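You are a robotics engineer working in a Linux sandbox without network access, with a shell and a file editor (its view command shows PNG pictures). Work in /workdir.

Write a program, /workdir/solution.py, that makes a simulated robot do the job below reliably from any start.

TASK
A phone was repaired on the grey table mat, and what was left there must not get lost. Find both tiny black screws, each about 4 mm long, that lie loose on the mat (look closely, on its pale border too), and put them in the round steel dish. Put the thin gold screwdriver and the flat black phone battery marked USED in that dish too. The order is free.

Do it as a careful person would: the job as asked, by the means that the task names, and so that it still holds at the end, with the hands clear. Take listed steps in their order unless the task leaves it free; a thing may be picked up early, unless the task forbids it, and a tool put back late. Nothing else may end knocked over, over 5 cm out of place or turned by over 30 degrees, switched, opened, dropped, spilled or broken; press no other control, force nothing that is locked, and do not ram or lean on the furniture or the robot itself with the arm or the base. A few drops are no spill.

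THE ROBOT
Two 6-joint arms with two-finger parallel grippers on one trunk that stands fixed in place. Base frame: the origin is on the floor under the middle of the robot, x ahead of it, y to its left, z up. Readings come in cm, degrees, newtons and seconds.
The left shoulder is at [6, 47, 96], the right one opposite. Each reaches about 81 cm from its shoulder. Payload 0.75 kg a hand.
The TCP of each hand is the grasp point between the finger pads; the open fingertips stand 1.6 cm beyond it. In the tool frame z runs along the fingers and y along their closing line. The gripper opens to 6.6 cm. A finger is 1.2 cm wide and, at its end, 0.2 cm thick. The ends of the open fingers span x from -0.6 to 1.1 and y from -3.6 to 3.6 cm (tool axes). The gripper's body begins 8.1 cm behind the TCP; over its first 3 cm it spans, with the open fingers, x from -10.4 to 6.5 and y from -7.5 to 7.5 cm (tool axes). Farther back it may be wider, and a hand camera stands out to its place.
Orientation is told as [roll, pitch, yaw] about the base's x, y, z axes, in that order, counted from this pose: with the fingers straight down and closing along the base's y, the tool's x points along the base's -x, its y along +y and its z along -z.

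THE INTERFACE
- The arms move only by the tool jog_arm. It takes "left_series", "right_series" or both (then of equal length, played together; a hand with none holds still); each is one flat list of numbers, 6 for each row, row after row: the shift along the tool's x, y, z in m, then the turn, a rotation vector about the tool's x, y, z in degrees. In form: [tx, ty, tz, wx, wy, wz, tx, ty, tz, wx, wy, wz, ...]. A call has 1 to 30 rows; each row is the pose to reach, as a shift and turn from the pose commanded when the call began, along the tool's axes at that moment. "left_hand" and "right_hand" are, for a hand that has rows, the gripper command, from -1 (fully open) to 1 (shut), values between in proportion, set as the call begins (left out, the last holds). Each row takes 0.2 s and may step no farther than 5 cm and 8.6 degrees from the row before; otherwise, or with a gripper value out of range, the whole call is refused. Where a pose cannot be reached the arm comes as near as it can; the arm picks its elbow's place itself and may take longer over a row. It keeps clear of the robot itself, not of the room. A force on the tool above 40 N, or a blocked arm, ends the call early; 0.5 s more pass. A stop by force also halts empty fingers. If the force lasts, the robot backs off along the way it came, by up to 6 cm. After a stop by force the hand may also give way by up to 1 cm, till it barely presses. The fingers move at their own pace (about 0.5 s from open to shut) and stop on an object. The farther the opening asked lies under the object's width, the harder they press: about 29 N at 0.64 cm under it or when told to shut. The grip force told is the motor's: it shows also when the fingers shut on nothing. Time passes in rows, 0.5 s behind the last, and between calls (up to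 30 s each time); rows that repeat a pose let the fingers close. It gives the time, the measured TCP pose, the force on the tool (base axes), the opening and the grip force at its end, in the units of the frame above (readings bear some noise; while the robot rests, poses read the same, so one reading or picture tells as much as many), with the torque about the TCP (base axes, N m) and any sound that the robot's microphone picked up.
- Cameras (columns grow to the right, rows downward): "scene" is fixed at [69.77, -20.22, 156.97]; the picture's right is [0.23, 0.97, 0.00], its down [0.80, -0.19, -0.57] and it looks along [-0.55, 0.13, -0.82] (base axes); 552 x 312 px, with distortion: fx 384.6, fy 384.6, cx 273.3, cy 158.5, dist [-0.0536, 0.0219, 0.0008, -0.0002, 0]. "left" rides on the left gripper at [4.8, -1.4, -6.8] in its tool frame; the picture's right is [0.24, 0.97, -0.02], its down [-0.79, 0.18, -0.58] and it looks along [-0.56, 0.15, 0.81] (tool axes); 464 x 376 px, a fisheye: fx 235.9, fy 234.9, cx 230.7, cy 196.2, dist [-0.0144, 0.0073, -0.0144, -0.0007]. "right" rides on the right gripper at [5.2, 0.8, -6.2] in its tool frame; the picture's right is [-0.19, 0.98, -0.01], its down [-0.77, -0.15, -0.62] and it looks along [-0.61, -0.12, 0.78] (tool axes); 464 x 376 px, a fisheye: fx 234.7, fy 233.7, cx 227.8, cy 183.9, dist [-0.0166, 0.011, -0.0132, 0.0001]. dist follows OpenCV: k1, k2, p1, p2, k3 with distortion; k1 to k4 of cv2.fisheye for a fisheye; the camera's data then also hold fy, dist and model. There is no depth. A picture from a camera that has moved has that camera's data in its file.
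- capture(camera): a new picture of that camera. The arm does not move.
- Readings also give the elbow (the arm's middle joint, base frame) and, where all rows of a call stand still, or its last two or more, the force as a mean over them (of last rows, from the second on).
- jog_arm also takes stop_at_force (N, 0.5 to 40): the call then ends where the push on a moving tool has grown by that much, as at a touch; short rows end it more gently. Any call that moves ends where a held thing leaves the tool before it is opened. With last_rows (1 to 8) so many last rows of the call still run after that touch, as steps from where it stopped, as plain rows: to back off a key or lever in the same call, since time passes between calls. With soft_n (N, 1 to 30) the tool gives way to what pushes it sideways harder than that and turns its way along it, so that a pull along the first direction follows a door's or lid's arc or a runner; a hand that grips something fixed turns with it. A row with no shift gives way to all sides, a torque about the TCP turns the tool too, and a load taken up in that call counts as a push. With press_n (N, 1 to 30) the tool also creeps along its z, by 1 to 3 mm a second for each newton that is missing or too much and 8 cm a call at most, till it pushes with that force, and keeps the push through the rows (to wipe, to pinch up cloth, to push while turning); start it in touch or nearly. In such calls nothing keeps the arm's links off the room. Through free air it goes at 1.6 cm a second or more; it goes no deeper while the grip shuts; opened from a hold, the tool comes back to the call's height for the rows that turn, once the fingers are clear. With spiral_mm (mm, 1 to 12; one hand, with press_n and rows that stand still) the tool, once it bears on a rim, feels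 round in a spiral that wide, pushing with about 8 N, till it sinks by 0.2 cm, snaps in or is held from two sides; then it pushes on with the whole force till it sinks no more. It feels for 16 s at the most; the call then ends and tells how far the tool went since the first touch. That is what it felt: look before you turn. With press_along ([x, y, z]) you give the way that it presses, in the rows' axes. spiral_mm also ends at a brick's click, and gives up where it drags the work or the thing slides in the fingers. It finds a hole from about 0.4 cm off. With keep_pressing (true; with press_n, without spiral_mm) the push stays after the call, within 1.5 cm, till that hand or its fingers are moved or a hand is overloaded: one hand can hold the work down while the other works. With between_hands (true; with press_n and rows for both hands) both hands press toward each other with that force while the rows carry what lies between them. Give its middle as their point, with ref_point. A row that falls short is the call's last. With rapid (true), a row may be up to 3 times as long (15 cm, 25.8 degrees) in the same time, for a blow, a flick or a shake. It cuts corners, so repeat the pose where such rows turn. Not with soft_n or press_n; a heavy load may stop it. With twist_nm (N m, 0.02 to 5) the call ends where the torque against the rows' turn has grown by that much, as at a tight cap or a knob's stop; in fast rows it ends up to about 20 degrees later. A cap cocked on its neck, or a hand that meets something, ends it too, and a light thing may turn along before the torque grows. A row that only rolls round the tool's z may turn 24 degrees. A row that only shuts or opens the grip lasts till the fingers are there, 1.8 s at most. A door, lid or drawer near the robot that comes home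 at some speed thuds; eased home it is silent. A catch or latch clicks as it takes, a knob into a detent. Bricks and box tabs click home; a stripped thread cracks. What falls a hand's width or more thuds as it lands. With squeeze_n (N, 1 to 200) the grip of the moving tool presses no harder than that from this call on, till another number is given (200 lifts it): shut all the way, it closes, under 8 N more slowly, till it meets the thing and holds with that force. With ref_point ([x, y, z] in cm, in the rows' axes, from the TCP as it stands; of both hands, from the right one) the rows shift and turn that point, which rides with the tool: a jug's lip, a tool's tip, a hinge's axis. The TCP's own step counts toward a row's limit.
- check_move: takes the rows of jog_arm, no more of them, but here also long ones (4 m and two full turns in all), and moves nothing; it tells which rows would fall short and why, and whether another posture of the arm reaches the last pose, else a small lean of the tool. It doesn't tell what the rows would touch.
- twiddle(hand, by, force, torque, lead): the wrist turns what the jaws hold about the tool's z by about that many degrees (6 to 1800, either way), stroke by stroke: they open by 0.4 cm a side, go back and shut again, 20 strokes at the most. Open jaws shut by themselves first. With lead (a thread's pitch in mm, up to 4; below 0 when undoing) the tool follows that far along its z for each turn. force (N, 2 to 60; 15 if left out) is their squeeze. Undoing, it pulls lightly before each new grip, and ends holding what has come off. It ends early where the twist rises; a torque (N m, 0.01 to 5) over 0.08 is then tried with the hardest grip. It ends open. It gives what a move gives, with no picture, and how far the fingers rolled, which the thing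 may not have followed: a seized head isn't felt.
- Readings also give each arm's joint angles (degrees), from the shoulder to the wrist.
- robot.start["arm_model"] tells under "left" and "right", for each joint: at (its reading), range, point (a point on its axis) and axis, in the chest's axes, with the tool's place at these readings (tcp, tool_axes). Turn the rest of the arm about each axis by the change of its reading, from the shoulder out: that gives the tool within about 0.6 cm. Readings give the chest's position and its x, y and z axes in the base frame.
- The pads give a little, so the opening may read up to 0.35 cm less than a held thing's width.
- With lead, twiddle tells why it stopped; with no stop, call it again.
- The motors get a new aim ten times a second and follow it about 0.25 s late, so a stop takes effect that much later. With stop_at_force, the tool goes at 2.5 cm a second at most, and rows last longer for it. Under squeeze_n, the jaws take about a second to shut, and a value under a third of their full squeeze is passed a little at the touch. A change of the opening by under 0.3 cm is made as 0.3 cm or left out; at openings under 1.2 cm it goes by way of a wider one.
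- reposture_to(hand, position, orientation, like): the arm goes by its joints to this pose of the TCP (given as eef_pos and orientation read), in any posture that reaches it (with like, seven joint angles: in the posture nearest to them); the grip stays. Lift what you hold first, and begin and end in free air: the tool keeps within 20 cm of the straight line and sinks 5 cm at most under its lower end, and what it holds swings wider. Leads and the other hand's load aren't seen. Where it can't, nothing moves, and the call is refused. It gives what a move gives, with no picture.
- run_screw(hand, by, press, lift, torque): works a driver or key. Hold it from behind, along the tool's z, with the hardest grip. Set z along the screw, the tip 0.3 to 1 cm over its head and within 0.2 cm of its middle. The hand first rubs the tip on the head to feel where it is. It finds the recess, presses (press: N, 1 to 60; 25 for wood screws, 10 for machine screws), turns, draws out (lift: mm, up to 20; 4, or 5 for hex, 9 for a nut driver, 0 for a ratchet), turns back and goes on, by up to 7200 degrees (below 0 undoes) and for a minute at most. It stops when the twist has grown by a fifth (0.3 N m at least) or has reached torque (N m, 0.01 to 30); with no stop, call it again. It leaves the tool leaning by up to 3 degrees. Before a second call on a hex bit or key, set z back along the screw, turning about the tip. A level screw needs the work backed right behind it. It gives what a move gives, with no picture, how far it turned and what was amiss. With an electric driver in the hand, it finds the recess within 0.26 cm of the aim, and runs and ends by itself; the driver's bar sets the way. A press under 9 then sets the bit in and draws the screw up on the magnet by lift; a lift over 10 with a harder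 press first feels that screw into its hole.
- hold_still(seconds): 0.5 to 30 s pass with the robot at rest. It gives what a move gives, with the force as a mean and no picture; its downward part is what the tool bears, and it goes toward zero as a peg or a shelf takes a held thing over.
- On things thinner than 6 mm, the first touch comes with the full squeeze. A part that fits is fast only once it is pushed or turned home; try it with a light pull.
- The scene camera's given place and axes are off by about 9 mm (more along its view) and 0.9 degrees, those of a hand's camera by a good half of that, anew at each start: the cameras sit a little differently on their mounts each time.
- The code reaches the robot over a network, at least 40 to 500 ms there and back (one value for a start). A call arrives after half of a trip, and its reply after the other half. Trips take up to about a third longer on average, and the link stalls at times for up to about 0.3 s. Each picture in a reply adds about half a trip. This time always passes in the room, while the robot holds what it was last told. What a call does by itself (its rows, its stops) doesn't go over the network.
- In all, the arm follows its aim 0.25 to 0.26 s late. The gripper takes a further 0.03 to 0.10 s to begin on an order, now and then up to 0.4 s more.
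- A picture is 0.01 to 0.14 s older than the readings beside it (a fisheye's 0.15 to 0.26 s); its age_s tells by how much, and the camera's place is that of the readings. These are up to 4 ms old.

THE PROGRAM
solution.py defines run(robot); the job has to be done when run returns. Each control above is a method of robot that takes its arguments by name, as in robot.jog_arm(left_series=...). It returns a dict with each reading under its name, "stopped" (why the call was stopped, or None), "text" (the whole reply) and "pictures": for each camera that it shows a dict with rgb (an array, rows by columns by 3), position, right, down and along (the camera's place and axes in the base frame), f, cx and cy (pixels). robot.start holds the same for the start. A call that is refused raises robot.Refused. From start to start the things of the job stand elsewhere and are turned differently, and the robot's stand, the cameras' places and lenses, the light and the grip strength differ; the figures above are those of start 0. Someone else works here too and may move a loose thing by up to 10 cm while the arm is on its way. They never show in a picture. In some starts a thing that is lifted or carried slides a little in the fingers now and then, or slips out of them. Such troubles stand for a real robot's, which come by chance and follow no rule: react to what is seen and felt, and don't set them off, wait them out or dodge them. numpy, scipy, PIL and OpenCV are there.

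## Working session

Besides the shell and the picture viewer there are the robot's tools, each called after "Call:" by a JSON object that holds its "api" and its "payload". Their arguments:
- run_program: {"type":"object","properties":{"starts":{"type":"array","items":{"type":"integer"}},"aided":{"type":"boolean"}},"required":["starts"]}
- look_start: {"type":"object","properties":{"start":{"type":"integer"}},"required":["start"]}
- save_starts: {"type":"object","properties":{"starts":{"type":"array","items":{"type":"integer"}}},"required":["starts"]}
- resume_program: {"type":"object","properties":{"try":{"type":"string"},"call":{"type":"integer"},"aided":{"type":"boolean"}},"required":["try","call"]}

Start 0 reads:
time_s: 0.0
left_eef_pos: [28.63, 4.57, 107.12]
left_orientation: [0.6, 0.5, -0.1]
left_ft_force: [-0.2, -0.6, 0.3]
left_wrist_torque: [-0.02, 0.03, -0.02]
left_opening: 6.59
left_finger_force: 0.0
left_joint angles: [61.9, 27.8, 0.0, 48.0, 0.2, 104.9, 61.8]
left_elbow: [15.12, 29.98, 119.79]
right_eef_pos: [37.09, -33.57, 108.36]
right_orientation: [-0.3, 0.6, 0.1]
right_ft_force: [-0.5, 1.3, 0.0]
right_wrist_torque: [0.01, -0.05, -0.02]
right_opening: 6.59
right_finger_force: 0.1
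right_joint angles: [23.4, -3.4, 0.0, 89.5, 0.0, 94.6, 23.2]
right_elbow: [9.79, -45.29, 126.3]
chest position: [-0.0, -0.01, 95.99]
chest axes: [[1.0, 0.0, 0.0], [0.0, 1.0, 0.0], [0.0, 0.0, 1.0]]
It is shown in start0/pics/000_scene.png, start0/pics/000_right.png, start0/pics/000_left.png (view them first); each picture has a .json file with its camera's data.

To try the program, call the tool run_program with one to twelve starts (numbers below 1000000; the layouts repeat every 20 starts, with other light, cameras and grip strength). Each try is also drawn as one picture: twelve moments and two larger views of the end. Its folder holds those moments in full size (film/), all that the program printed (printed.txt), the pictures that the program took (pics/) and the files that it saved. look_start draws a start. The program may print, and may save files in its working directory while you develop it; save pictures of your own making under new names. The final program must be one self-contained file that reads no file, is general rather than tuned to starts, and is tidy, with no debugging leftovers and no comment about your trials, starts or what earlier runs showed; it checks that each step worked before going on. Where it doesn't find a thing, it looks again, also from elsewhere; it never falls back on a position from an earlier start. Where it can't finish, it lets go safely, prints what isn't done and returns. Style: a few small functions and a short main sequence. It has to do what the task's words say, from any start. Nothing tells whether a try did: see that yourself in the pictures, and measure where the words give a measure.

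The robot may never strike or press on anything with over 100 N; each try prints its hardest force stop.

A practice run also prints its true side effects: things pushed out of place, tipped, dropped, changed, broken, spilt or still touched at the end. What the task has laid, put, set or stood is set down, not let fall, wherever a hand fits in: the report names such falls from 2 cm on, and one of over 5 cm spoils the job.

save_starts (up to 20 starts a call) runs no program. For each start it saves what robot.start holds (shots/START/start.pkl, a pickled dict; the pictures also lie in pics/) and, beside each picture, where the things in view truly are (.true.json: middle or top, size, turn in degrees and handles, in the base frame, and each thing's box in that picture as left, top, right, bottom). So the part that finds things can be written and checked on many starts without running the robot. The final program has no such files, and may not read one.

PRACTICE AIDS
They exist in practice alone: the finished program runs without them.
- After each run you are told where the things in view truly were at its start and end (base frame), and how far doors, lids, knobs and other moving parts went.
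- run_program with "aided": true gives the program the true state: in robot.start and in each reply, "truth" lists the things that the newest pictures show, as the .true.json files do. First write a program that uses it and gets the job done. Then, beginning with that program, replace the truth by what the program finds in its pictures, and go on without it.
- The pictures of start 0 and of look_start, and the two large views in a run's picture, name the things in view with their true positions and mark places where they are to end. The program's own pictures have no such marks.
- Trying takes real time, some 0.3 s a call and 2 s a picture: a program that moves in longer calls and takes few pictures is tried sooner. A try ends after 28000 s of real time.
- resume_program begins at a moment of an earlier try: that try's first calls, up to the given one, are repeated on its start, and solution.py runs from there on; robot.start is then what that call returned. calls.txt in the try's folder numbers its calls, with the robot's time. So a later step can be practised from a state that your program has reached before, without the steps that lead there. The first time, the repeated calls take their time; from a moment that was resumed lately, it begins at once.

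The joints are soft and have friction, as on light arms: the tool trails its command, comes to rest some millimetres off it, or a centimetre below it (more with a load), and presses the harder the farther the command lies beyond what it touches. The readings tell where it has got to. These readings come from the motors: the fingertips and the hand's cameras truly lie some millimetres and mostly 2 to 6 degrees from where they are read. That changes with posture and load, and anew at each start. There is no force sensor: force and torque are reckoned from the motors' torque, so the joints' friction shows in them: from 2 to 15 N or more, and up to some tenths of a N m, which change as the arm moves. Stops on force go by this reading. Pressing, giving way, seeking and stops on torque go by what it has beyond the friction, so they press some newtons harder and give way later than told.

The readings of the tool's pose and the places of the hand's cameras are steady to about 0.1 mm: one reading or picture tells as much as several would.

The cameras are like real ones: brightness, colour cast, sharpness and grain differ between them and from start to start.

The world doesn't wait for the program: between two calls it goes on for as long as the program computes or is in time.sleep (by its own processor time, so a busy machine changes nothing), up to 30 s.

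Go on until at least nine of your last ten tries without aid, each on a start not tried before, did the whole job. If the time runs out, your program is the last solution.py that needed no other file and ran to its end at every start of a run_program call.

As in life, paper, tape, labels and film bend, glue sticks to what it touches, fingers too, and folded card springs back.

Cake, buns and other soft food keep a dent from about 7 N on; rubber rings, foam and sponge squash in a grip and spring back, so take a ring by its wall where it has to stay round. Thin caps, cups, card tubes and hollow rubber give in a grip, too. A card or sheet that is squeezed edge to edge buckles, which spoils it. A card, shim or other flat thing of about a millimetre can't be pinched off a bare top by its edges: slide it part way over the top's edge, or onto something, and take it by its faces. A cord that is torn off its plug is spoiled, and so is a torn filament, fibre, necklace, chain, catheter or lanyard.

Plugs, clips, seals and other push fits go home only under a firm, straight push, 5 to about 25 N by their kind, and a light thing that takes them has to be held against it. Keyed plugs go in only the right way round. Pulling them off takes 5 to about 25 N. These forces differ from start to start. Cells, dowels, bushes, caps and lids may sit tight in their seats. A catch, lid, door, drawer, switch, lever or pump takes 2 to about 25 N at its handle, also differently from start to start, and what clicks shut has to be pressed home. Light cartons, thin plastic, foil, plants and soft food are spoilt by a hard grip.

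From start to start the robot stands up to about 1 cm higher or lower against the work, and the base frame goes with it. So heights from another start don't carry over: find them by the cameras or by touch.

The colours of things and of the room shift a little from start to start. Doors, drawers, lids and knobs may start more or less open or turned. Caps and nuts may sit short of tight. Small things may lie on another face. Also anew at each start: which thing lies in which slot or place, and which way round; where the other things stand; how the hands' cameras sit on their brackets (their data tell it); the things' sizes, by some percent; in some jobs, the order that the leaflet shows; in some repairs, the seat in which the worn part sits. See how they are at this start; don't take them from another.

```bash
cd /workdir; ls -laR . | head -60; cat start0/pics/*.json; nproc; free -g; python3 -c "import cv2, numpy, scipy; print(cv2.__version__, numpy.__version__, scipy.__version__)"
```

```text
.:
total 16
drwxr-xr-x  4 agent agent 4096 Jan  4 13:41 .
drwxr-xr-x 22 root  root  4096 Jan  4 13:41 ..
drwxr-xr-x  2 agent agent 4096 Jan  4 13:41 pics
drwxr-xr-x  3 agent agent 4096 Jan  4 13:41 start0

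./pics:
total 8
drwxr-xr-x 2 agent agent 4096 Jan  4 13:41 .
drwxr-xr-x 4 agent agent 4096 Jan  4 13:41 ..

./start0:
total 12
drwxr-xr-x 3 agent agent 4096 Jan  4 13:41 .
drwxr-xr-x 4 agent agent 4096 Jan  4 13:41 ..
drwxr-xr-x 2 agent agent 4096 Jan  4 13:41 pics

./start0/pics:
total 828
drwxr-xr-x 2 agent agent   4096 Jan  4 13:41 .
drwxr-xr-x 3 agent agent   4096 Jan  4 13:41 ..
-rw-r--r-- 1 agent agent    271 Jan  1  1970 000_left.json
-rw-r--r-- 1 agent agent 272526 Jan  1  1970 000_left.png
-rw-r--r-- 1 agent agent    273 Jan  1  1970 000_right.json
-rw-r--r-- 1 agent agent 264130 Jan  1  1970 000_right.png
-rw-r--r-- 1 agent agent    272 Jan  1  1970 000_scene.json
-rw-r--r-- 1 agent agent 283610 Jan  1  1970 000_scene.png
{"position": [23.81, 3.08, 113.89], "right": [-0.2349, 0.9716, 0.0271], "down": [0.7972, 0.1766, 0.5774], "along": [0.5562, 0.1573, -0.816], "f": 235.9, "cx": 230.7, "cy": 196.2, "fy": 234.9, "dist": [-0.0144, 0.0073, -0.0144, -0.0007], "model": "fisheye", "age_s": 0.18}{"position": [31.85, -32.56, 114.61], "right": [0.1916, 0.9815, -0.0029], "down": [0.7745, -0.1493, 0.6148], "along": [0.6029, -0.12, -0.7887], "f": 234.7, "cx": 227.8, "cy": 183.9, "fy": 233.7, "dist": [-0.0166, 0.011, -0.0132, 0.0001], "model": "fisheye", "age_s": 0.251}{"position": [69.77, -20.22, 156.97], "right": [0.2286, 0.9735, 0.0], "down": [0.8012, -0.1882, -0.568], "along": [-0.553, 0.1299, -0.823], "f": 384.6, "cx": 273.3, "cy": 158.5, "fy": 384.6, "dist": [-0.0536, 0.0219, 0.0008, -0.0002, 0], "model": "radial", "age_s": 0.115}2
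               total        used        free      shared  buff/cache   available
Mem:               3           0           3           0           0           3
Swap:              0           0           0
4.12.0 2.3.5 1.16.1
```

View /workdir/start0/pics/000_scene.png

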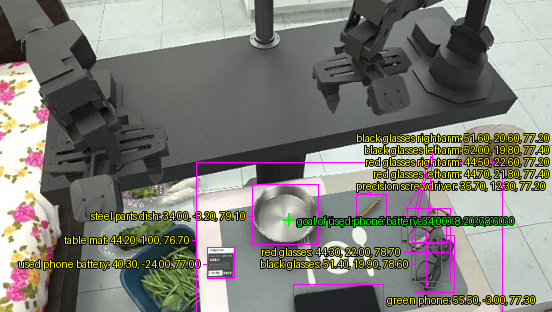

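View /workdir/start0/pics/000_right.png

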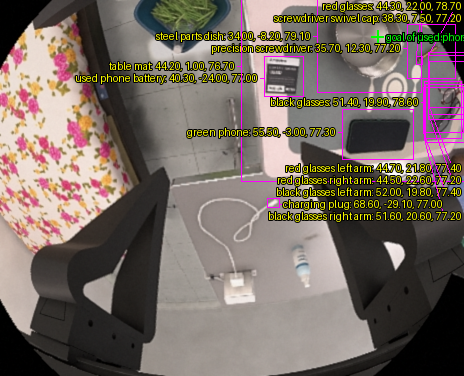

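View /workdir/start0/pics/000_left.png

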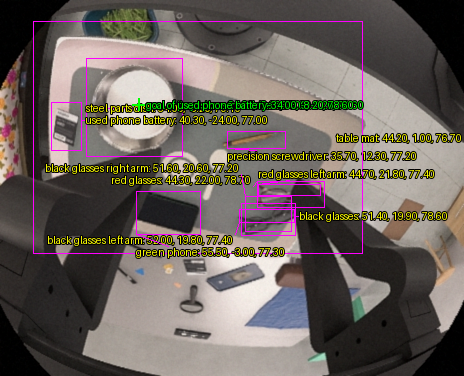

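Call:
{"api": "save_starts", "payload": {"starts": [0,1,2,3,4,5,6,7,8,9,10,11,12,13,14,15,16,17,18,19]}}

```text
shots/0: start.pkl, pics/000_scene.true.json, pics/000_right.true.json, pics/000_left.true.json
shots/1: start.pkl, pics/000_scene.true.json, pics/000_right.true.json, pics/000_left.true.json
shots/2: start.pkl, pics/000_scene.true.json, pics/000_right.true.json, pics/000_left.true.json
shots/3: start.pkl, pics/000_scene.true.json, pics/000_right.true.json, pics/000_left.true.json
shots/4: start.pkl, pics/000_scene.true.json, pics/000_right.true.json, pics/000_left.true.json
shots/5: start.pkl, pics/000_scene.true.json, pics/000_right.true.json, pics/000_left.true.json
shots/6: start.pkl, pics/000_scene.true.json, pics/000_right.true.json, pics/000_left.true.json
shots/7: start.pkl, pics/000_scene.true.json, pics/000_right.true.json, pics/000_left.true.json
shots/8: start.pkl, pics/000_scene.true.json, pics/000_right.true.json, pics/000_left.true.json
shots/9: start.pkl, pics/000_scene.true.json, pics/000_right.true.json, pics/000_left.true.json
shots/10: start.pkl, pics/000_scene.true.json, pics/000_right.true.json, pics/000_left.true.json
shots/11: start.pkl, pics/000_scene.true.json, pics/000_right.true.json, pics/000_left.true.json
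shots/12: start.pkl, pics/000_scene.true.json, pics/000_right.true.json, pics/000_left.true.json
shots/13: start.pkl, pics/000_scene.true.json, pics/000_right.true.json, pics/000_left.true.json
shots/14: start.pkl, pics/000_scene.true.json, pics/000_right.true.json, pics/000_left.true.json
shots/15: start.pkl, pics/000_scene.true.json, pics/000_right.true.json, pics/000_left.true.json
shots/16: start.pkl, pics/000_scene.true.json, pics/000_right.true.json, pics/000_left.true.json
shots/17: start.pkl, pics/000_scene.true.json, pics/000_right.true.json, pics/000_left.true.json
shots/18: start.pkl, pics/000_scene.true.json, pics/000_right.true.json, pics/000_left.true.json
shots/19: start.pkl, pics/000_scene.true.json, pics/000_right.true.json, pics/000_left.true.json
```

Call:
{"api": "look_start", "payload": {"start": 1}}

```text
time_s: 0.0
left_eef_pos: [34.59, 7.31, 99.54]
left_orientation: [0.6, 0.6, -0.1]
left_ft_force: [-1.2, 1.0, 0.0]
left_wrist_torque: [0.05, 0.0, 0.01]
left_opening: 6.6
left_finger_force: 0.1
left_joint angles: [54.2, 27.7, 0.0, 62.9, 0.1, 90.3, 54.1]
left_elbow: [17.19, 31.42, 119.79]
right_eef_pos: [30.56, -17.92, 112.31]
right_orientation: [-0.5, 0.4, 0.1]
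right_ft_force: [-1.1, -0.9, -0.5]
right_wrist_torque: [-0.03, 0.03, -0.03]
right_opening: 6.6
right_finger_force: 0.0
right_joint angles: [49.8, 6.1, 0.0, 70.2, 0.0, 104.3, 49.7]
right_elbow: [11.89, -40.0, 125.19]
chest position: [-0.01, -0.0, 96.01]
chest axes: [[1.0, 0.0, 0.0], [0.0, 1.0, 0.0], [0.0, 0.0, 1.0]]
pictures: runs/002_start1/pics/000_scene.png, runs/002_start1/pics/000_right.png, runs/002_start1/pics/000_left.png
```

```bash
cd /workdir; ls shots/0 shots/0/pics; cat shots/0/pics/000_left.true.json; echo; cat shots/0/pics/000_scene.true.json; echo; python3 -c "
import pickle
d=pickle.load(open('shots/0/start.pkl','rb'))
for k,v in d.items():
    if k=='pictures':
        for c,p in v.items():
            print(c,{kk:(vv if kk!='rgb' else vv.shape) for kk,vv in p.items()})
    else: print(k,repr(v))
"
```

```text
shots/0:
pics
start.pkl

shots/0/pics:
000_left.json
000_left.png
000_left.true.json
000_right.json
000_right.png
000_right.true.json
000_scene.json
000_scene.png
000_scene.true.json
{"time_s": 0.0, "things": [{"name": "steel parts dish", "centre": [34.0, -8.2, 79.1], "size": [14.2, 13.8, 4.5], "yaw": -139.0, "tilt": 0, "foot_top_z": [76.8, 81.3], "box": [86, 58, 182, 156]}, {"name": "precision screwdriver", "centre": [35.7, 12.3, 77.2], "size": [0.9, 0.9, 10.2], "yaw": 28.0, "tilt": 90, "foot_top_z": [76.6, 77.8], "box": [227, 131, 285, 148]}, {"name": "used phone battery", "centre": [40.3, -24.0, 77.0], "size": [5.5, 6.6, 0.3], "yaw": 77.0, "tilt": 0, "foot_top_z": [76.8, 77.1], "box": [51, 102, 81, 150]}, {"name": "screwdriver swivel cap", "centre": [38.3, 7.5, 77.2], "moves": "turns", "axis": [0.47, -0.89, 0.0], "pivot": [38.2, 7.5, 77.2], "now": 0.0, "shut_open": [0.0, 360.0]}, {"name": "table mat", "centre": [44.2, 1.0, 76.7], "size": [59.4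, 39.0, 0.2], "yaw": -94.0, "tilt": 0, "foot_top_z": [76.6, 76.8], "box": [33, 21, 362, 253]}, {"name": "red glasses", "centre": [44.3, 22.0, 78.7], "size": [13.7, 4.0, 1.3], "yaw": -63.0, "tilt": 0, "foot_top_z": [78.0, 79.3], "box": [257, 181, 324, 207]}, {"name": "red glasses left arm", "centre": [44.7, 21.8, 77.4], "handles": [[46.0, 18.1, 77.0]], "moves": "turns", "axis": [0.89, 0.45, 0.0], "pivot": [42.2, 28.3, 77.8], "now": -0.0, "shut_open": [0.0, 84.0], "box": [258, 184, 320, 195]}, {"name": "red glasses right arm", "centre": [44.5, 22.6, 77.2], "handles": [[42.2, 25.7, 77.0]], "moves": "turns", "axis": [-0.89, -0.45, 0.0], "pivot": [48.1, 16.6, 77.9], "now": -0.0, "shut_open": [0.0, 84.0]}, {"name": "black glasses", "centre": [51.4, 19.9, 78.6], "size": [13.4, 4.5, 1.3], "yaw": -50.0, "tilt": 0, "foot_top_z": [78.0, 79.3], "box": [241, 203, 295, 235]}, {"name": "black glasses left arm", "centre": [52.0, 19.8, 77.4], "handles": [[54.0, 16.6, 77.0]], "moves": "turns", "axis": [0.77, 0.64, 0.0], "pivot": [48.2, 25.5, 77.8], "now": -0.0, "shut_open": [0.0, 84.0], "box": [239, 209, 294, 222]}, {"name": "green phone", "centre": [55.5, -3.0, 77.3], "size": [7.9, 1.0, 17.0], "yaw": 174.0, "tilt": 90, "foot_top_z": [76.8, 77.8], "box": [136, 191, 200, 234]}, {"name": "black glasses right arm", "centre": [51.6, 20.6, 77.2], "handles": [[48.7, 23.0, 77.0]], "moves": "turns", "axis": [-0.77, -0.64, 0.0], "pivot": [56.4, 15.7, 77.9], "now": -0.0, "shut_open": [0.0, 84.0], "box": [245, 196, 291, 231]}, {"name": "charging plug", "centre": [68.6, -29.1, 77.0], "size": [1.2, 0.6, 3.6], "yaw": 30.0, "tilt": 87, "foot_top_z": [76.6, 77.4]}]}
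{"time_s": 0.0, "things": [{"name": "steel parts dish", "centre": [34.0, -8.2, 79.1], "size": [14.2, 13.8, 4.5], "yaw": -139.0, "tilt": 0, "foot_top_z": [76.8, 81.3], "box": [252, 184, 318, 244]}, {"name": "precision screwdriver", "centre": [35.7, 12.3, 77.2], "size": [0.9, 0.9, 10.2], "yaw": 28.0, "tilt": 90, "foot_top_z": [76.6, 77.8], "box": [356, 194, 386, 221]}, {"name": "used phone battery", "centre": [40.3, -24.0, 77.0], "size": [5.5, 6.6, 0.3], "yaw": 77.0, "tilt": 0, "foot_top_z": [76.8, 77.1], "box": [207, 247, 234, 278]}, {"name": "screwdriver swivel cap", "centre": [38.3, 7.5, 77.2], "moves": "turns", "axis": [0.47, -0.89, 0.0], "pivot": [38.2, 7.5, 77.2], "now": 0.0, "shut_open": [0.0, 360.0]}, {"name": "table mat", "centre": [44.2, 1.0, 76.7], "size": [59.4, 39.0, 0.2], "yaw": -94.0, "tilt": 0, "foot_top_z": [76.6, 76.8], "box": [196, 162, 502, 321]}, {"name": "red glasses", "centre": [44.3, 22.0, 78.7], "size": [13.7, 4.0, 1.3], "yaw": -63.0, "tilt": 0, "foot_top_z": [78.0, 79.3], "box": [407, 208, 450, 252]}, {"name": "red glasses left arm", "centre": [44.7, 21.8, 77.4], "handles": [[46.0, 18.1, 77.0]], "moves": "turns", "axis": [0.89, 0.45, 0.0], "pivot": [42.2, 28.3, 77.8], "now": -0.0, "shut_open": [0.0, 84.0], "box": [401, 216, 446, 243]}, {"name": "red glasses right arm", "centre": [44.5, 22.6, 77.2], "handles": [[42.2, 25.7, 77.0]], "moves": "turns", "axis": [-0.89, -0.45, 0.0], "pivot": [48.1, 16.6, 77.9], "now": -0.0, "shut_open": [0.0, 84.0], "box": [415, 208, 437, 247]}, {"name": "black glasses", "centre": [51.4, 19.9, 78.6], "size": [13.4, 4.5, 1.3], "yaw": -50.0, "tilt": 0, "foot_top_z": [78.0, 79.3], "box": [415, 235, 454, 292]}, {"name": "black glasses left arm", "centre": [52.0, 19.8, 77.4], "handles": [[54.0, 16.6, 77.0]], "moves": "turns",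 "axis": [0.77, 0.64, 0.0], "pivot": [48.2, 25.5, 77.8], "now": -0.0, "shut_open": [0.0, 84.0], "box": [411, 242, 450, 281]}, {"name": "green phone", "centre": [55.5, -3.0, 77.3], "size": [7.9, 1.0, 17.0], "yaw": 174.0, "tilt": 90, "foot_top_z": [76.8, 77.8], "box": [293, 284, 383, 321]}, {"name": "black glasses right arm", "centre": [51.6, 20.6, 77.2], "handles": [[48.7, 23.0, 77.0]], "moves": "turns", "axis": [-0.77, -0.64, 0.0], "pivot": [56.4, 15.7, 77.9], "now": -0.0, "shut_open": [0.0, 84.0], "box": [426, 237, 441, 287]}, {"name": "charging plug", "centre": [68.6, -29.1, 77.0], "size": [1.2, 0.6, 3.6], "yaw": 30.0, "tilt": 87, "foot_top_z": [76.6, 77.4]}]}
stopped None
text 'time_s: 0.0\nleft_eef_pos: [28.63, 4.57, 107.12]\nleft_orientation: [0.6, 0.5, -0.1]\nleft_ft_force: [-0.2, -0.6, 0.3]\nleft_wrist_torque: [-0.02, 0.03, -0.02]\nleft_opening: 6.59\nleft_finger_force: 0.0\nleft_joint angles: [61.9, 27.8, 0.0, 48.0, 0.2, 104.9, 61.8]\nleft_elbow: [15.12, 29.98, 119.79]\nright_eef_pos: [37.09, -33.57, 108.36]\nright_orientation: [-0.3, 0.6, 0.1]\nright_ft_force: [-0.5, 1.3, 0.0]\nright_wrist_torque: [0.01, -0.05, -0.02]\nright_opening: 6.59\nright_finger_force: 0.1\nright_joint angles: [23.4, -3.4, 0.0, 89.5, 0.0, 94.6, 23.2]\nright_elbow: [9.79, -45.29, 126.3]\nchest position: [-0.0, -0.01, 95.99]\nchest axes: [[1.0, 0.0, 0.0], [0.0, 1.0, 0.0], [0.0, 0.0, 1.0]]'
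time_s 0.0
left_eef_pos [28.63, 4.57, 107.12]
left_orientation [0.6, 0.5, -0.1]
left_ft_force [-0.2, -0.6, 0.3]
left_wrist_torque [-0.02, 0.03, -0.02]
left_opening 6.59
left_finger_force 0.0
left_joint angles [61.9, 27.8, 0.0, 48.0, 0.2, 104.9, 61.8]
left_elbow [15.12, 29.98, 119.79]
right_eef_pos [37.09, -33.57, 108.36]
right_orientation [-0.3, 0.6, 0.1]
right_ft_force [-0.5, 1.3, 0.0]
right_wrist_torque [0.01, -0.05, -0.02]
right_opening 6.59
right_finger_force 0.1
right_joint angles [23.4, -3.4, 0.0, 89.5, 0.0, 94.6, 23.2]
right_elbow [9.79, -45.29, 126.3]
chest position [-0.0, -0.01, 95.99]
chest axes [[1.0, 0.0, 0.0], [0.0, 1.0, 0.0], [0.0, 0.0, 1.0]]
scene {'position': array([ 69.77, -20.22, 156.97]), 'right': array([0.2286, 0.9735, 0.    ]), 'down': array([ 0.8012, -0.1882, -0.568 ]), 'along': array([-0.553 ,  0.1299, -0.823 ]), 'f': 384.6, 'cx': 273.3, 'cy': 158.5, 'fy': 384.6, 'dist': array([-0.0536,  0.0219,  0.0008, -0.0002,  0.    ]), 'model': 'radial', 'age_s': 0.115, 'rgb': (312, 552, 3)}
right {'position': array([ 31.85, -32.56, 114.61]), 'right': array([ 0.1916,  0.9815, -0.0029]), 'down': array([ 0.7745, -0.1493,  0.6148]), 'along': array([ 0.6029, -0.12  , -0.7887]), 'f': 234.7, 'cx': 227.8, 'cy': 183.9, 'fy': 233.7, 'dist': array([-0.0166,  0.011 , -0.0132,  0.0001]), 'model': 'fisheye', 'age_s': 0.251, 'rgb': (376, 464, 3)}
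left {'position': array([ 23.81,   3.08, 113.89]), 'right': array([-0.2349,  0.9716,  0.0271]), 'down': array([0.7972, 0.1766, 0.5774]), 'along': array([ 0.5562,  0.1573, -0.816 ]), 'f': 235.9, 'cx': 230.7, 'cy': 196.2, 'fy': 234.9, 'dist': array([-0.0144,  0.0073, -0.0144, -0.0007]), 'model': 'fisheye', 'age_s': 0.18, 'rgb': (376, 464, 3)}
arm_model {'left': {'at': [61.88, 27.81, 0.0, 48.03, 0.16, 104.93, 61.8], 'range': [[-175.0, 175.0], [-104.0, 70.0], [0.0, 0.0], [2.0, 178.0], [-175.0, 175.0], [-105.0, 126.0], [-175.0, 175.0]], 'point': [[6.0, 47.0, -4.81], [6.0, 47.0, 0.0], [6.0, 47.0, 0.0], [15.08, 30.01, 23.76], [24.22, 12.91, 28.65], [28.79, 4.35, 31.09], [28.7, 4.47, 20.62]], 'axis': [[0.0, 0.0, -1.0], [0.882, 0.4713, 0.0], [0.0, 0.0, 0.0], [0.882, 0.4713, 0.0], [-0.457, 0.8552, -0.2446], [0.8823, 0.4707, -0.0027], [0.0087, -0.0107, 0.9999]], 'slides': [False, False, False, False, False, False, False], 'tcp': [28.62, 4.57, 11.12], 'tool_axes': [[-1.0, 0.0013, 0.0079], [0.0014, 0.9999, 0.0106], [-0.0079, 0.0107, -0.9999]]}, 'right': {'at': [23.36, -3.39, 0.0, 89.53, 0.0, 94.55, 23.24], 'range': [[-175.0, 175.0], [-104.0, 70.0], [0.0, 0.0], [2.0, 178.0], [-175.0, 175.0], [-105.0, 126.0], [-175.0, 175.0]], 'point': [[6.0, -47.0, -4.8], [6.0, -47.0, 0.0], [6.0, -47.0, 0.0], [9.83, -45.35, 30.3], [28.15, -37.43, 31.65], [37.31, -33.48, 32.32], [37.19, -33.53, 21.85]], 'axis': [[0.0, 0.0, 1.0], [-0.3965, 0.918, 0.0], [0.0, 0.0, 0.0], [-0.3965, 0.918, 0.0], [0.9159, 0.3956, 0.0673], [-0.3965, 0.918, 0.0], [-0.0111, -0.0048, -0.9999]], 'slides': [False, False, False, False, False, False, False], 'tcp': [37.09, -33.57, 12.35], 'tool_axes': [[-0.9999, -0.0012, 0.0103], [-0.0013, 1.0, -0.0048], [-0.0103, -0.0048, -0.9999]]}}
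```

```bash
cd /workdir; python3 -c "
import json,pickle
for s in range(20):
    th={}
    for c in ['scene','left','right']:
        for t in json.load(open(f'shots/{s}/pics/000_{c}.true.json'))['things']:
            th[t['name']]=t
    d=pickle.load(open(f'shots/{s}/start.pkl','rb'))
    print('---',s,d['left_eef_pos'],d['right_eef_pos'],d['pictures']['scene']['position'])
    for n,t in th.items():
        if 'size' in t: print('   ',n,t['centre'],t['size'],t['yaw'],t['tilt'],t['foot_top_z'])
"
mkdir -p my; python3 -c "
import pickle,cv2,numpy as np
for c in ['scene','left','right']:
  for k in range(2):
    ims=[pickle.load(open(f'/workdir/shots/{s}/start.pkl','rb'))['pictures'][c]['rgb'] for s in range(k*10,k*10+10)]
    ims+= [ims[0]*0]*2
    m=np.vstack([np.hstack(ims[i*3:i*3+3]) for i in range(4)])
    cv2.imwrite(f'/workdir/my/m_{c}{k}.png',m[:,:,::-1])
"
```

```text
--- 0 [28.63, 4.57, 107.12] [37.09, -33.57, 108.36] [ 69.77 -20.22 156.97]
    steel parts dish [34.0, -8.2, 79.1] [14.2, 13.8, 4.5] -139.0 0 [76.8, 81.3]
    precision screwdriver [35.7, 12.3, 77.2] [0.9, 0.9, 10.2] 28.0 90 [76.6, 77.8]
    used phone battery [40.3, -24.0, 77.0] [5.5, 6.6, 0.3] 77.0 0 [76.8, 77.1]
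    table mat [44.2, 1.0, 76.7] [59.4, 39.0, 0.2] -94.0 0 [76.6, 76.8]
    red glasses [44.3, 22.0, 78.7] [13.7, 4.0, 1.3] -63.0 0 [78.0, 79.3]
    black glasses [51.4, 19.9, 78.6] [13.4, 4.5, 1.3] -50.0 0 [78.0, 79.3]
    green phone [55.5, -3.0, 77.3] [7.9, 1.0, 17.0] 174.0 90 [76.8, 77.8]
    charging plug [68.6, -29.1, 77.0] [1.2, 0.6, 3.6] 30.0 87 [76.6, 77.4]
--- 1 [34.59, 7.31, 99.54] [30.56, -17.92, 112.31] [ 85.24  47.56 173.1 ]
    steel parts dish [36.3, 1.0, 79.0] [16.0, 15.6, 4.0] 40.0 0 [77.0, 81.1]
    precision screwdriver [34.7, 17.1, 77.4] [0.9, 0.9, 10.2] 128.0 90 [76.9, 78.0]
    used phone battery [33.9, -13.4, 77.2] [5.5, 6.6, 0.3] 161.0 0 [77.0, 77.4]
    table mat [44.1, 4.8, 76.9] [59.4, 39.0, 0.2] -92.0 0 [76.8, 77.0]
    red glasses [43.4, 25.8, 78.8] [13.1, 3.9, 1.2] -61.0 0 [78.2, 79.5]
    black glasses [50.7, 24.0, 78.8] [13.2, 4.4, 1.2] -48.0 0 [78.2, 79.5]
    green phone [55.6, 1.2, 77.5] [7.9, 1.0, 17.0] 176.0 90 [77.0, 78.0]
    black pry stick [71.5, -4.6, 77.1] [15.4, 0.6, 0.6] -85.0 0 [76.8, 77.4]
--- 2 [34.57, 7.67, 100.02] [37.41, -32.07, 109.25] [ 85.86 -19.77 146.41]
    steel parts dish [44.9, -9.3, 79.3] [14.5, 14.1, 4.5] 141.0 0 [77.0, 81.6]
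    precision screwdriver [38.5, 12.8, 77.4] [0.9, 0.9, 10.2] -57.0 90 [76.9, 78.0]
    used phone battery [34.2, -24.6, 77.2] [5.5, 6.6, 0.3] 88.0 0 [77.0, 77.4]
    table mat [49.4, 1.5, 76.9] [59.4, 39.0, 0.2] -95.0 0 [76.8, 77.0]
    red glasses [49.7, 22.5, 78.9] [13.7, 4.0, 1.3] -64.0 0 [78.2, 79.6]
    black glasses [56.8, 20.3, 78.9] [13.8, 4.6, 1.3] -51.0 0 [78.2, 79.6]
    green phone [60.7, -2.6, 77.5] [7.9, 1.0, 17.0] 173.0 90 [77.0, 78.0]
--- 3 [33.45, 11.69, 105.2] [26.78, -11.13, 106.88] [ -9.23 -31.45 153.82]
    steel parts dish [38.4, 3.4, 78.8] [15.9, 15.5, 4.2] 93.0 0 [76.6, 80.9]
    precision screwdriver [30.5, 21.4, 77.0] [0.9, 0.9, 10.2] 10.0 90 [76.5, 77.6]
    used phone battery [43.8, -10.5, 76.8] [5.5, 6.6, 0.3] -6.0 0 [76.6, 77.0]
    table mat [41.0, 12.4, 76.5] [59.4, 39.0, 0.2] -89.0 0 [76.4, 76.6]
    green phone [52.7, 9.5, 77.1] [7.9, 1.0, 17.0] 179.0 90 [76.6, 77.6]
    red glasses [39.2, 33.4, 78.4] [13.3, 3.9, 1.2] -58.0 0 [77.8, 79.1]
    black glasses [46.5, 31.9, 78.5] [13.8, 4.6, 1.3] -45.0 0 [77.8, 79.2]
--- 4 [26.84, 10.99, 106.86] [33.01, -12.84, 100.28] [ 91.44  17.23 138.99]
    steel parts dish [41.9, 3.0, 79.6] [16.1, 15.7, 4.1] 165.0 0 [77.5, 81.7]
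    precision screwdriver [36.7, 18.9, 77.9] [0.9, 0.9, 10.2] -57.0 90 [77.4, 78.5]
    used phone battery [46.4, -13.7, 77.7] [5.5, 6.6, 0.3] -167.0 0 [77.5, 77.9]
    table mat [46.1, 9.4, 77.4] [59.4, 39.0, 0.2] -86.0 0 [77.3, 77.5]
    red glasses [43.3, 30.2, 79.3] [13.1, 3.9, 1.2] -55.0 0 [78.7, 80.0]
    green phone [57.9, 7.0, 78.0] [7.9, 1.0, 17.0] -179.0 90 [77.5, 78.5]
    black glasses [50.7, 29.1, 79.4] [14.1, 4.7, 1.3] -42.0 0 [78.7, 80.1]
--- 5 [32.62, 13.91, 106.2] [26.66, -11.41, 108.66] [ -9.76  39.65 154.27]
    steel parts dish [41.4, 4.3, 79.8] [14.4, 14.0, 4.0] 167.0 0 [77.7, 81.8]
    precision screwdriver [33.8, 19.4, 78.2] [0.9, 0.9, 10.2] -14.0 90 [77.6, 78.7]
    used phone battery [41.4, -9.7, 77.9] [5.5, 6.6, 0.3] 148.0 0 [77.7, 78.1]
    table mat [46.2, 7.6, 77.6] [59.4, 39.0, 0.2] -93.0 0 [77.5, 77.7]
    red glasses [45.7, 28.6, 79.5] [13.1, 3.9, 1.2] -62.0 0 [78.9, 80.2]
    black glasses [52.9, 26.7, 79.6] [14.0, 4.7, 1.3] -49.0 0 [79.0, 80.3]
    green phone [57.6, 3.9, 78.2] [7.9, 1.0, 17.0] 175.0 90 [77.7, 78.7]
--- 6 [31.56, 16.15, 103.32] [26.57, -11.61, 106.68] [ 81.58 -32.64 136.16]
    steel parts dish [44.6, 9.3, 79.1] [14.2, 13.9, 4.0] -87.0 0 [77.1, 81.1]
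    precision screwdriver [36.9, 20.2, 77.5] [0.9, 0.9, 10.2] -145.0 90 [76.9, 78.1]
    used phone battery [36.6, -15.6, 77.2] [5.5, 6.6, 0.3] 97.0 0 [77.1, 77.4]
    red glasses [46.1, 30.1, 78.9] [13.5, 4.0, 1.3] -53.0 0 [78.2, 79.6]
    table mat [49.9, 9.5, 77.0] [59.4, 39.0, 0.2] -83.0 0 [76.9, 77.1]
    black glasses [53.5, 29.4, 79.0] [13.9, 4.6, 1.3] -39.0 0 [78.3, 79.7]
    green phone [61.8, 7.6, 77.6] [7.9, 1.0, 17.0] -176.0 90 [77.1, 78.1]
--- 7 [34.6, 7.76, 103.61] [29.5, -19.62, 110.01] [ 95.79   2.82 144.85]
    steel parts dish [42.6, -1.5, 78.8] [14.8, 14.4, 4.5] 140.0 0 [76.5, 81.0]
    precision screwdriver [42.8, 15.4, 76.9] [0.9, 0.9, 10.2] 61.0 90 [76.3, 77.5]
    used phone battery [50.7, -20.7, 76.7] [5.5, 6.6, 0.3] 92.0 0 [76.5, 76.9]
    table mat [52.7, 1.2, 76.4] [59.4, 39.0, 0.2] -94.0 0 [76.3, 76.5]
    red glasses [52.8, 22.2, 78.4] [13.5, 4.0, 1.3] -63.0 0 [77.7, 79.0]
    black glasses [60.0, 20.1, 78.4] [14.0, 4.7, 1.3] -50.0 0 [77.7, 79.1]
    green phone [64.0, -2.9, 77.0] [7.9, 1.0, 17.0] 174.0 90 [76.5, 77.5]
--- 8 [36.87, 19.76, 100.41] [27.0, -10.63, 106.5] [ -9.1   41.57 141.39]
    steel parts dish [45.9, 3.0, 79.8] [16.2, 15.8, 4.0] -176.0 0 [77.8, 81.8]
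    precision screwdriver [35.5, 21.8, 78.2] [0.9, 0.9, 10.2] 86.0 90 [77.7, 78.8]
    used phone battery [35.5, -15.7, 78.0] [5.5, 6.6, 0.3] 11.0 0 [77.8, 78.2]
    red glasses [46.4, 31.6, 79.7] [13.6, 4.0, 1.3] -58.0 0 [79.0, 80.4]
    table mat [48.3, 10.7, 77.7] [59.4, 39.0, 0.2] -89.0 0 [77.6, 77.8]
    black glasses [53.7, 30.2, 79.7] [13.9, 4.6, 1.3] -44.0 0 [79.0, 80.4]
    green phone [60.0, 7.8, 78.3] [7.9, 1.0, 17.0] 179.0 90 [77.8, 78.8]
    white sim card [73.3, 17.6, 77.7] [1.5, 2.5, 0.1] -62.0 0 [77.6, 77.7]
    new phone battery [75.6, 20.7, 77.8] [5.5, 6.6, 0.3] -118.0 1 [77.6, 78.1]
--- 9 [34.64, 7.27, 99.3] [33.99, -24.48, 106.5] [ 69.73 -11.65 153.33]
    steel parts dish [38.8, 2.0, 78.7] [15.9, 15.5, 4.3] 94.0 0 [76.6, 80.9]
    precision screwdriver [35.7, 15.1, 77.0] [0.9, 0.9, 10.2] -65.0 90 [76.4, 77.6]
    used phone battery [32.8, -18.6, 76.8] [5.5, 6.6, 0.3] 137.0 0 [76.6, 76.9]
    table mat [44.9, 7.4, 76.5] [59.4, 39.0, 0.2] -85.0 0 [76.4, 76.6]
    red glasses [41.7, 28.2, 78.5] [14.0, 4.1, 1.3] -54.0 0 [77.8, 79.2]
    green phone [56.7, 5.3, 77.1] [7.9, 1.0, 17.0] -177.0 90 [76.6, 77.6]
    black glasses [49.1, 27.3, 78.4] [13.2, 4.4, 1.2] -41.0 0 [77.7, 79.0]
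    yellow sim card [68.7, 12.5, 76.4] [1.5, 2.5, 0.1] -96.0 0 [76.4, 76.5]
    black pry stick [70.1, -4.6, 76.7] [16.1, 0.6, 0.6] -81.0 0 [76.4, 77.0]
--- 10 [33.33, 12.06, 100.64] [34.35, -23.77, 107.51] [ 85.81 -18.26 148.94]
    steel parts dish [44.5, -0.9, 80.0] [15.3, 15.0, 4.2] 5.0 0 [77.9, 82.2]
    precision screwdriver [40.2, 18.7, 78.3] [0.9, 0.9, 10.2] -178.0 90 [77.8, 78.9]
    used phone battery [47.6, -16.8, 78.1] [5.5, 6.6, 0.3] 9.0 0 [77.9, 78.3]
    table mat [50.5, 5.5, 77.8] [59.4, 39.0, 0.2] -94.0 0 [77.7, 77.9]
    red glasses [50.7, 26.5, 79.7] [13.3, 3.9, 1.2] -63.0 0 [79.1, 80.4]
    black glasses [57.8, 24.3, 79.7] [13.1, 4.4, 1.2] -50.0 0 [79.1, 80.4]
    green phone [61.8, 1.4, 78.4] [7.9, 1.0, 17.0] 173.0 90 [77.9, 78.9]
--- 11 [34.71, 7.05, 104.09] [26.34, -12.15, 107.67] [ 76.49  39.65 185.44]
    steel parts dish [38.9, 2.9, 80.0] [15.0, 14.6, 4.1] -136.0 0 [78.0, 82.1]
    precision screwdriver [39.1, 15.6, 78.4] [0.9, 0.9, 10.2] -110.0 90 [77.8, 79.0]
    used phone battery [35.9, -20.1, 78.2] [5.5, 6.6, 0.3] -44.0 0 [78.0, 78.3]
    table mat [48.9, 5.3, 77.9] [59.4, 39.0, 0.2] -88.0 0 [77.8, 78.0]
    red glasses [46.7, 26.2, 79.8] [13.1, 3.9, 1.2] -57.0 0 [79.1, 80.4]
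    black glasses [54.1, 24.9, 79.9] [14.0, 4.7, 1.3] -44.0 0 [79.2, 80.6]
    green phone [60.7, 2.6, 78.5] [7.9, 1.0, 17.0] -180.0 90 [78.0, 79.0]
--- 12 [28.98, -1.45, 101.06] [32.1, -41.93, 102.56] [ 63.4   30.44 141.2 ]
    steel parts dish [57.2, -49.9, 78.6] [13.9, 13.5, 4.2] 59.0 0 [76.5, 80.7]
    precision screwdriver [62.6, -37.3, 76.9] [0.9, 0.9, 10.2] 102.0 90 [76.4, 77.5]
    used phone battery [51.2, -64.0, 76.7] [5.5, 6.6, 0.3] 154.0 0 [76.5, 76.9]
    table mat [63.9, -52.9, 76.4] [59.4, 39.0, 0.2] -132.0 0 [76.3, 76.5]
--- 13 [34.65, 7.3, 102.42] [29.86, -19.08, 112.59] [ 90.48  -3.98 134.57]
    steel parts dish [42.0, -4.2, 78.9] [14.8, 14.5, 4.1] -60.0 0 [76.9, 81.0]
    precision screwdriver [35.0, 11.6, 77.3] [0.9, 0.9, 10.2] -176.0 90 [76.7, 77.9]
    used phone battery [28.2, -20.4, 77.1] [5.5, 6.6, 0.3] -134.0 0 [76.9, 77.2]
    table mat [45.7, 1.9, 76.8] [59.4, 39.0, 0.2] -92.0 0 [76.7, 76.9]
    red glasses [44.9, 22.9, 78.8] [13.7, 4.0, 1.3] -61.0 0 [78.1, 79.5]
    black glasses [52.1, 21.2, 78.7] [13.1, 4.4, 1.2] -47.0 0 [78.0, 79.4]
    green phone [57.2, -1.6, 77.4] [7.9, 1.0, 17.0] 176.0 90 [76.9, 77.9]
--- 14 [32.47, 14.08, 99.09] [33.27, -12.27, 104.94] [ 68.25  24.91 151.54]
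    steel parts dish [39.6, 5.4, 78.3] [16.2, 15.8, 4.4] -136.0 0 [76.2, 80.5]
    precision screwdriver [38.7, 16.2, 76.6] [0.9, 0.9, 10.2] -71.0 90 [76.0, 77.1]
    used phone battery [41.0, -11.6, 76.3] [5.5, 6.6, 0.3] 77.0 0 [76.2, 76.5]
    table mat [50.1, 9.4, 76.1] [59.4, 39.0, 0.2] -85.0 0 [76.0, 76.2]
    red glasses [46.8, 30.1, 78.1] [14.1, 4.1, 1.3] -54.0 0 [77.4, 78.8]
    black glasses [54.2, 29.2, 78.1] [13.9, 4.6, 1.3] -41.0 0 [77.4, 78.8]
    green phone [62.0, 7.3, 76.7] [7.9, 1.0, 17.0] -177.0 90 [76.2, 77.2]
--- 15 [28.75, -2.95, 99.19] [34.06, -48.64, 104.2] [ -35.79 -108.48  163.06]
    steel parts dish [50.8, -59.1, 78.6] [15.4, 15.1, 4.5] -86.0 0 [76.3, 80.8]
    precision screwdriver [64.5, -44.2, 76.7] [0.9, 0.9, 10.2] -136.0 90 [76.1, 77.3]
    used phone battery [40.9, -72.2, 76.5] [5.5, 6.6, 0.3] -125.0 0 [76.3, 76.6]
    table mat [63.1, -60.1, 76.2] [59.4, 39.0, 0.2] -139.0 0 [76.1, 76.3]
--- 16 [31.22, 48.52, 101.88] [39.56, -46.91, 103.63] [109.48  14.31 177.3 ]
    steel parts dish [50.1, 54.9, 78.9] [13.9, 13.5, 4.5] 53.0 0 [76.6, 81.2]
    precision screwdriver [40.7, 63.8, 77.0] [0.9, 0.9, 10.2] 175.0 90 [76.5, 77.6]
    used phone battery [64.8, 51.7, 76.8] [5.5, 6.6, 0.3] -31.0 0 [76.6, 77.0]
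    table mat [56.1, 65.8, 76.5] [59.4, 39.0, 0.2] -46.0 0 [76.4, 76.6]
    red glasses [40.4, 79.8, 78.5] [13.4, 3.9, 1.3] -15.0 0 [77.8, 79.1]
--- 17 [33.07, 12.87, 103.98] [31.67, -15.87, 105.08] [ 63.16  35.58 152.61]
    steel parts dish [41.9, -2.9, 78.8] [16.1, 15.7, 4.1] -117.0 0 [76.8, 80.8]
    precision screwdriver [35.1, 16.8, 77.2] [0.9, 0.9, 10.2] 64.0 90 [76.6, 77.7]
    used phone battery [43.1, -19.2, 76.9] [5.5, 6.6, 0.3] 10.0 0 [76.8, 77.1]
    table mat [48.1, 7.4, 76.7] [59.4, 39.0, 0.2] -85.0 0 [76.6, 76.8]
    red glasses [44.9, 28.2, 78.6] [13.7, 4.0, 1.3] -54.0 0 [77.9, 79.3]
    black glasses [52.3, 27.2, 78.6] [13.3, 4.4, 1.2] -41.0 0 [77.9, 79.2]
    green phone [59.9, 5.2, 77.3] [7.9, 1.0, 17.0] -177.0 90 [76.8, 77.8]
--- 18 [28.89, 2.98, 106.53] [38.41, -27.61, 102.95] [ 75.18  16.96 151.15]
    steel parts dish [47.4, -7.7, 79.1] [15.0, 14.6, 3.9] -5.0 0 [77.1, 81.1]
    precision screwdriver [39.2, 9.0, 77.5] [0.9, 0.9, 10.2] 138.0 90 [77.0, 78.1]
    used phone battery [36.3, -22.6, 77.3] [5.5, 6.6, 0.3] 21.0 0 [77.1, 77.5]
    table mat [49.3, -1.2, 77.0] [59.4, 39.0, 0.2] -96.0 0 [76.9, 77.1]
    red glasses [50.2, 19.8, 79.0] [13.5, 4.0, 1.3] -65.0 0 [78.3, 79.6]
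    green phone [60.5, -5.6, 77.6] [7.9, 1.0, 17.0] 172.0 90 [77.1, 78.1]
    black glasses [57.2, 17.5, 79.0] [13.6, 4.5, 1.3] -52.0 0 [78.3, 79.7]
    black pry stick [70.3, -17.7, 77.3] [16.0, 0.6, 0.6] -98.0 0 [76.9, 77.6]
    charging plug [72.2, -31.7, 77.2] [1.2, 0.6, 3.6] 34.0 90 [76.9, 77.6]
--- 19 [28.8, 3.41, 105.44] [38.8, -41.62, 106.38] [ 74.88  -5.42 155.34]
    steel parts dish [40.8, -6.9, 80.0] [14.4, 14.1, 4.1] 14.0 0 [77.9, 82.0]
    precision screwdriver [35.5, 8.6, 78.3] [0.9, 0.9, 10.2] -24.0 90 [77.8, 78.9]
    used phone battery [32.0, -24.9, 78.1] [5.5, 6.6, 0.3] -33.0 0 [77.9, 78.3]
    table mat [45.6, -0.7, 77.8] [59.4, 39.0, 0.2] -95.0 0 [77.7, 77.9]
    red glasses [46.1, 20.3, 79.9] [14.1, 4.1, 1.3] -64.0 0 [79.2, 80.5]
    black glasses [53.2, 18.1, 79.8] [13.5, 4.5, 1.3] -51.0 0 [79.1, 80.4]
    green phone [56.9, -4.9, 78.4] [7.9, 1.0, 17.0] 173.0 90 [77.9, 78.9]
```

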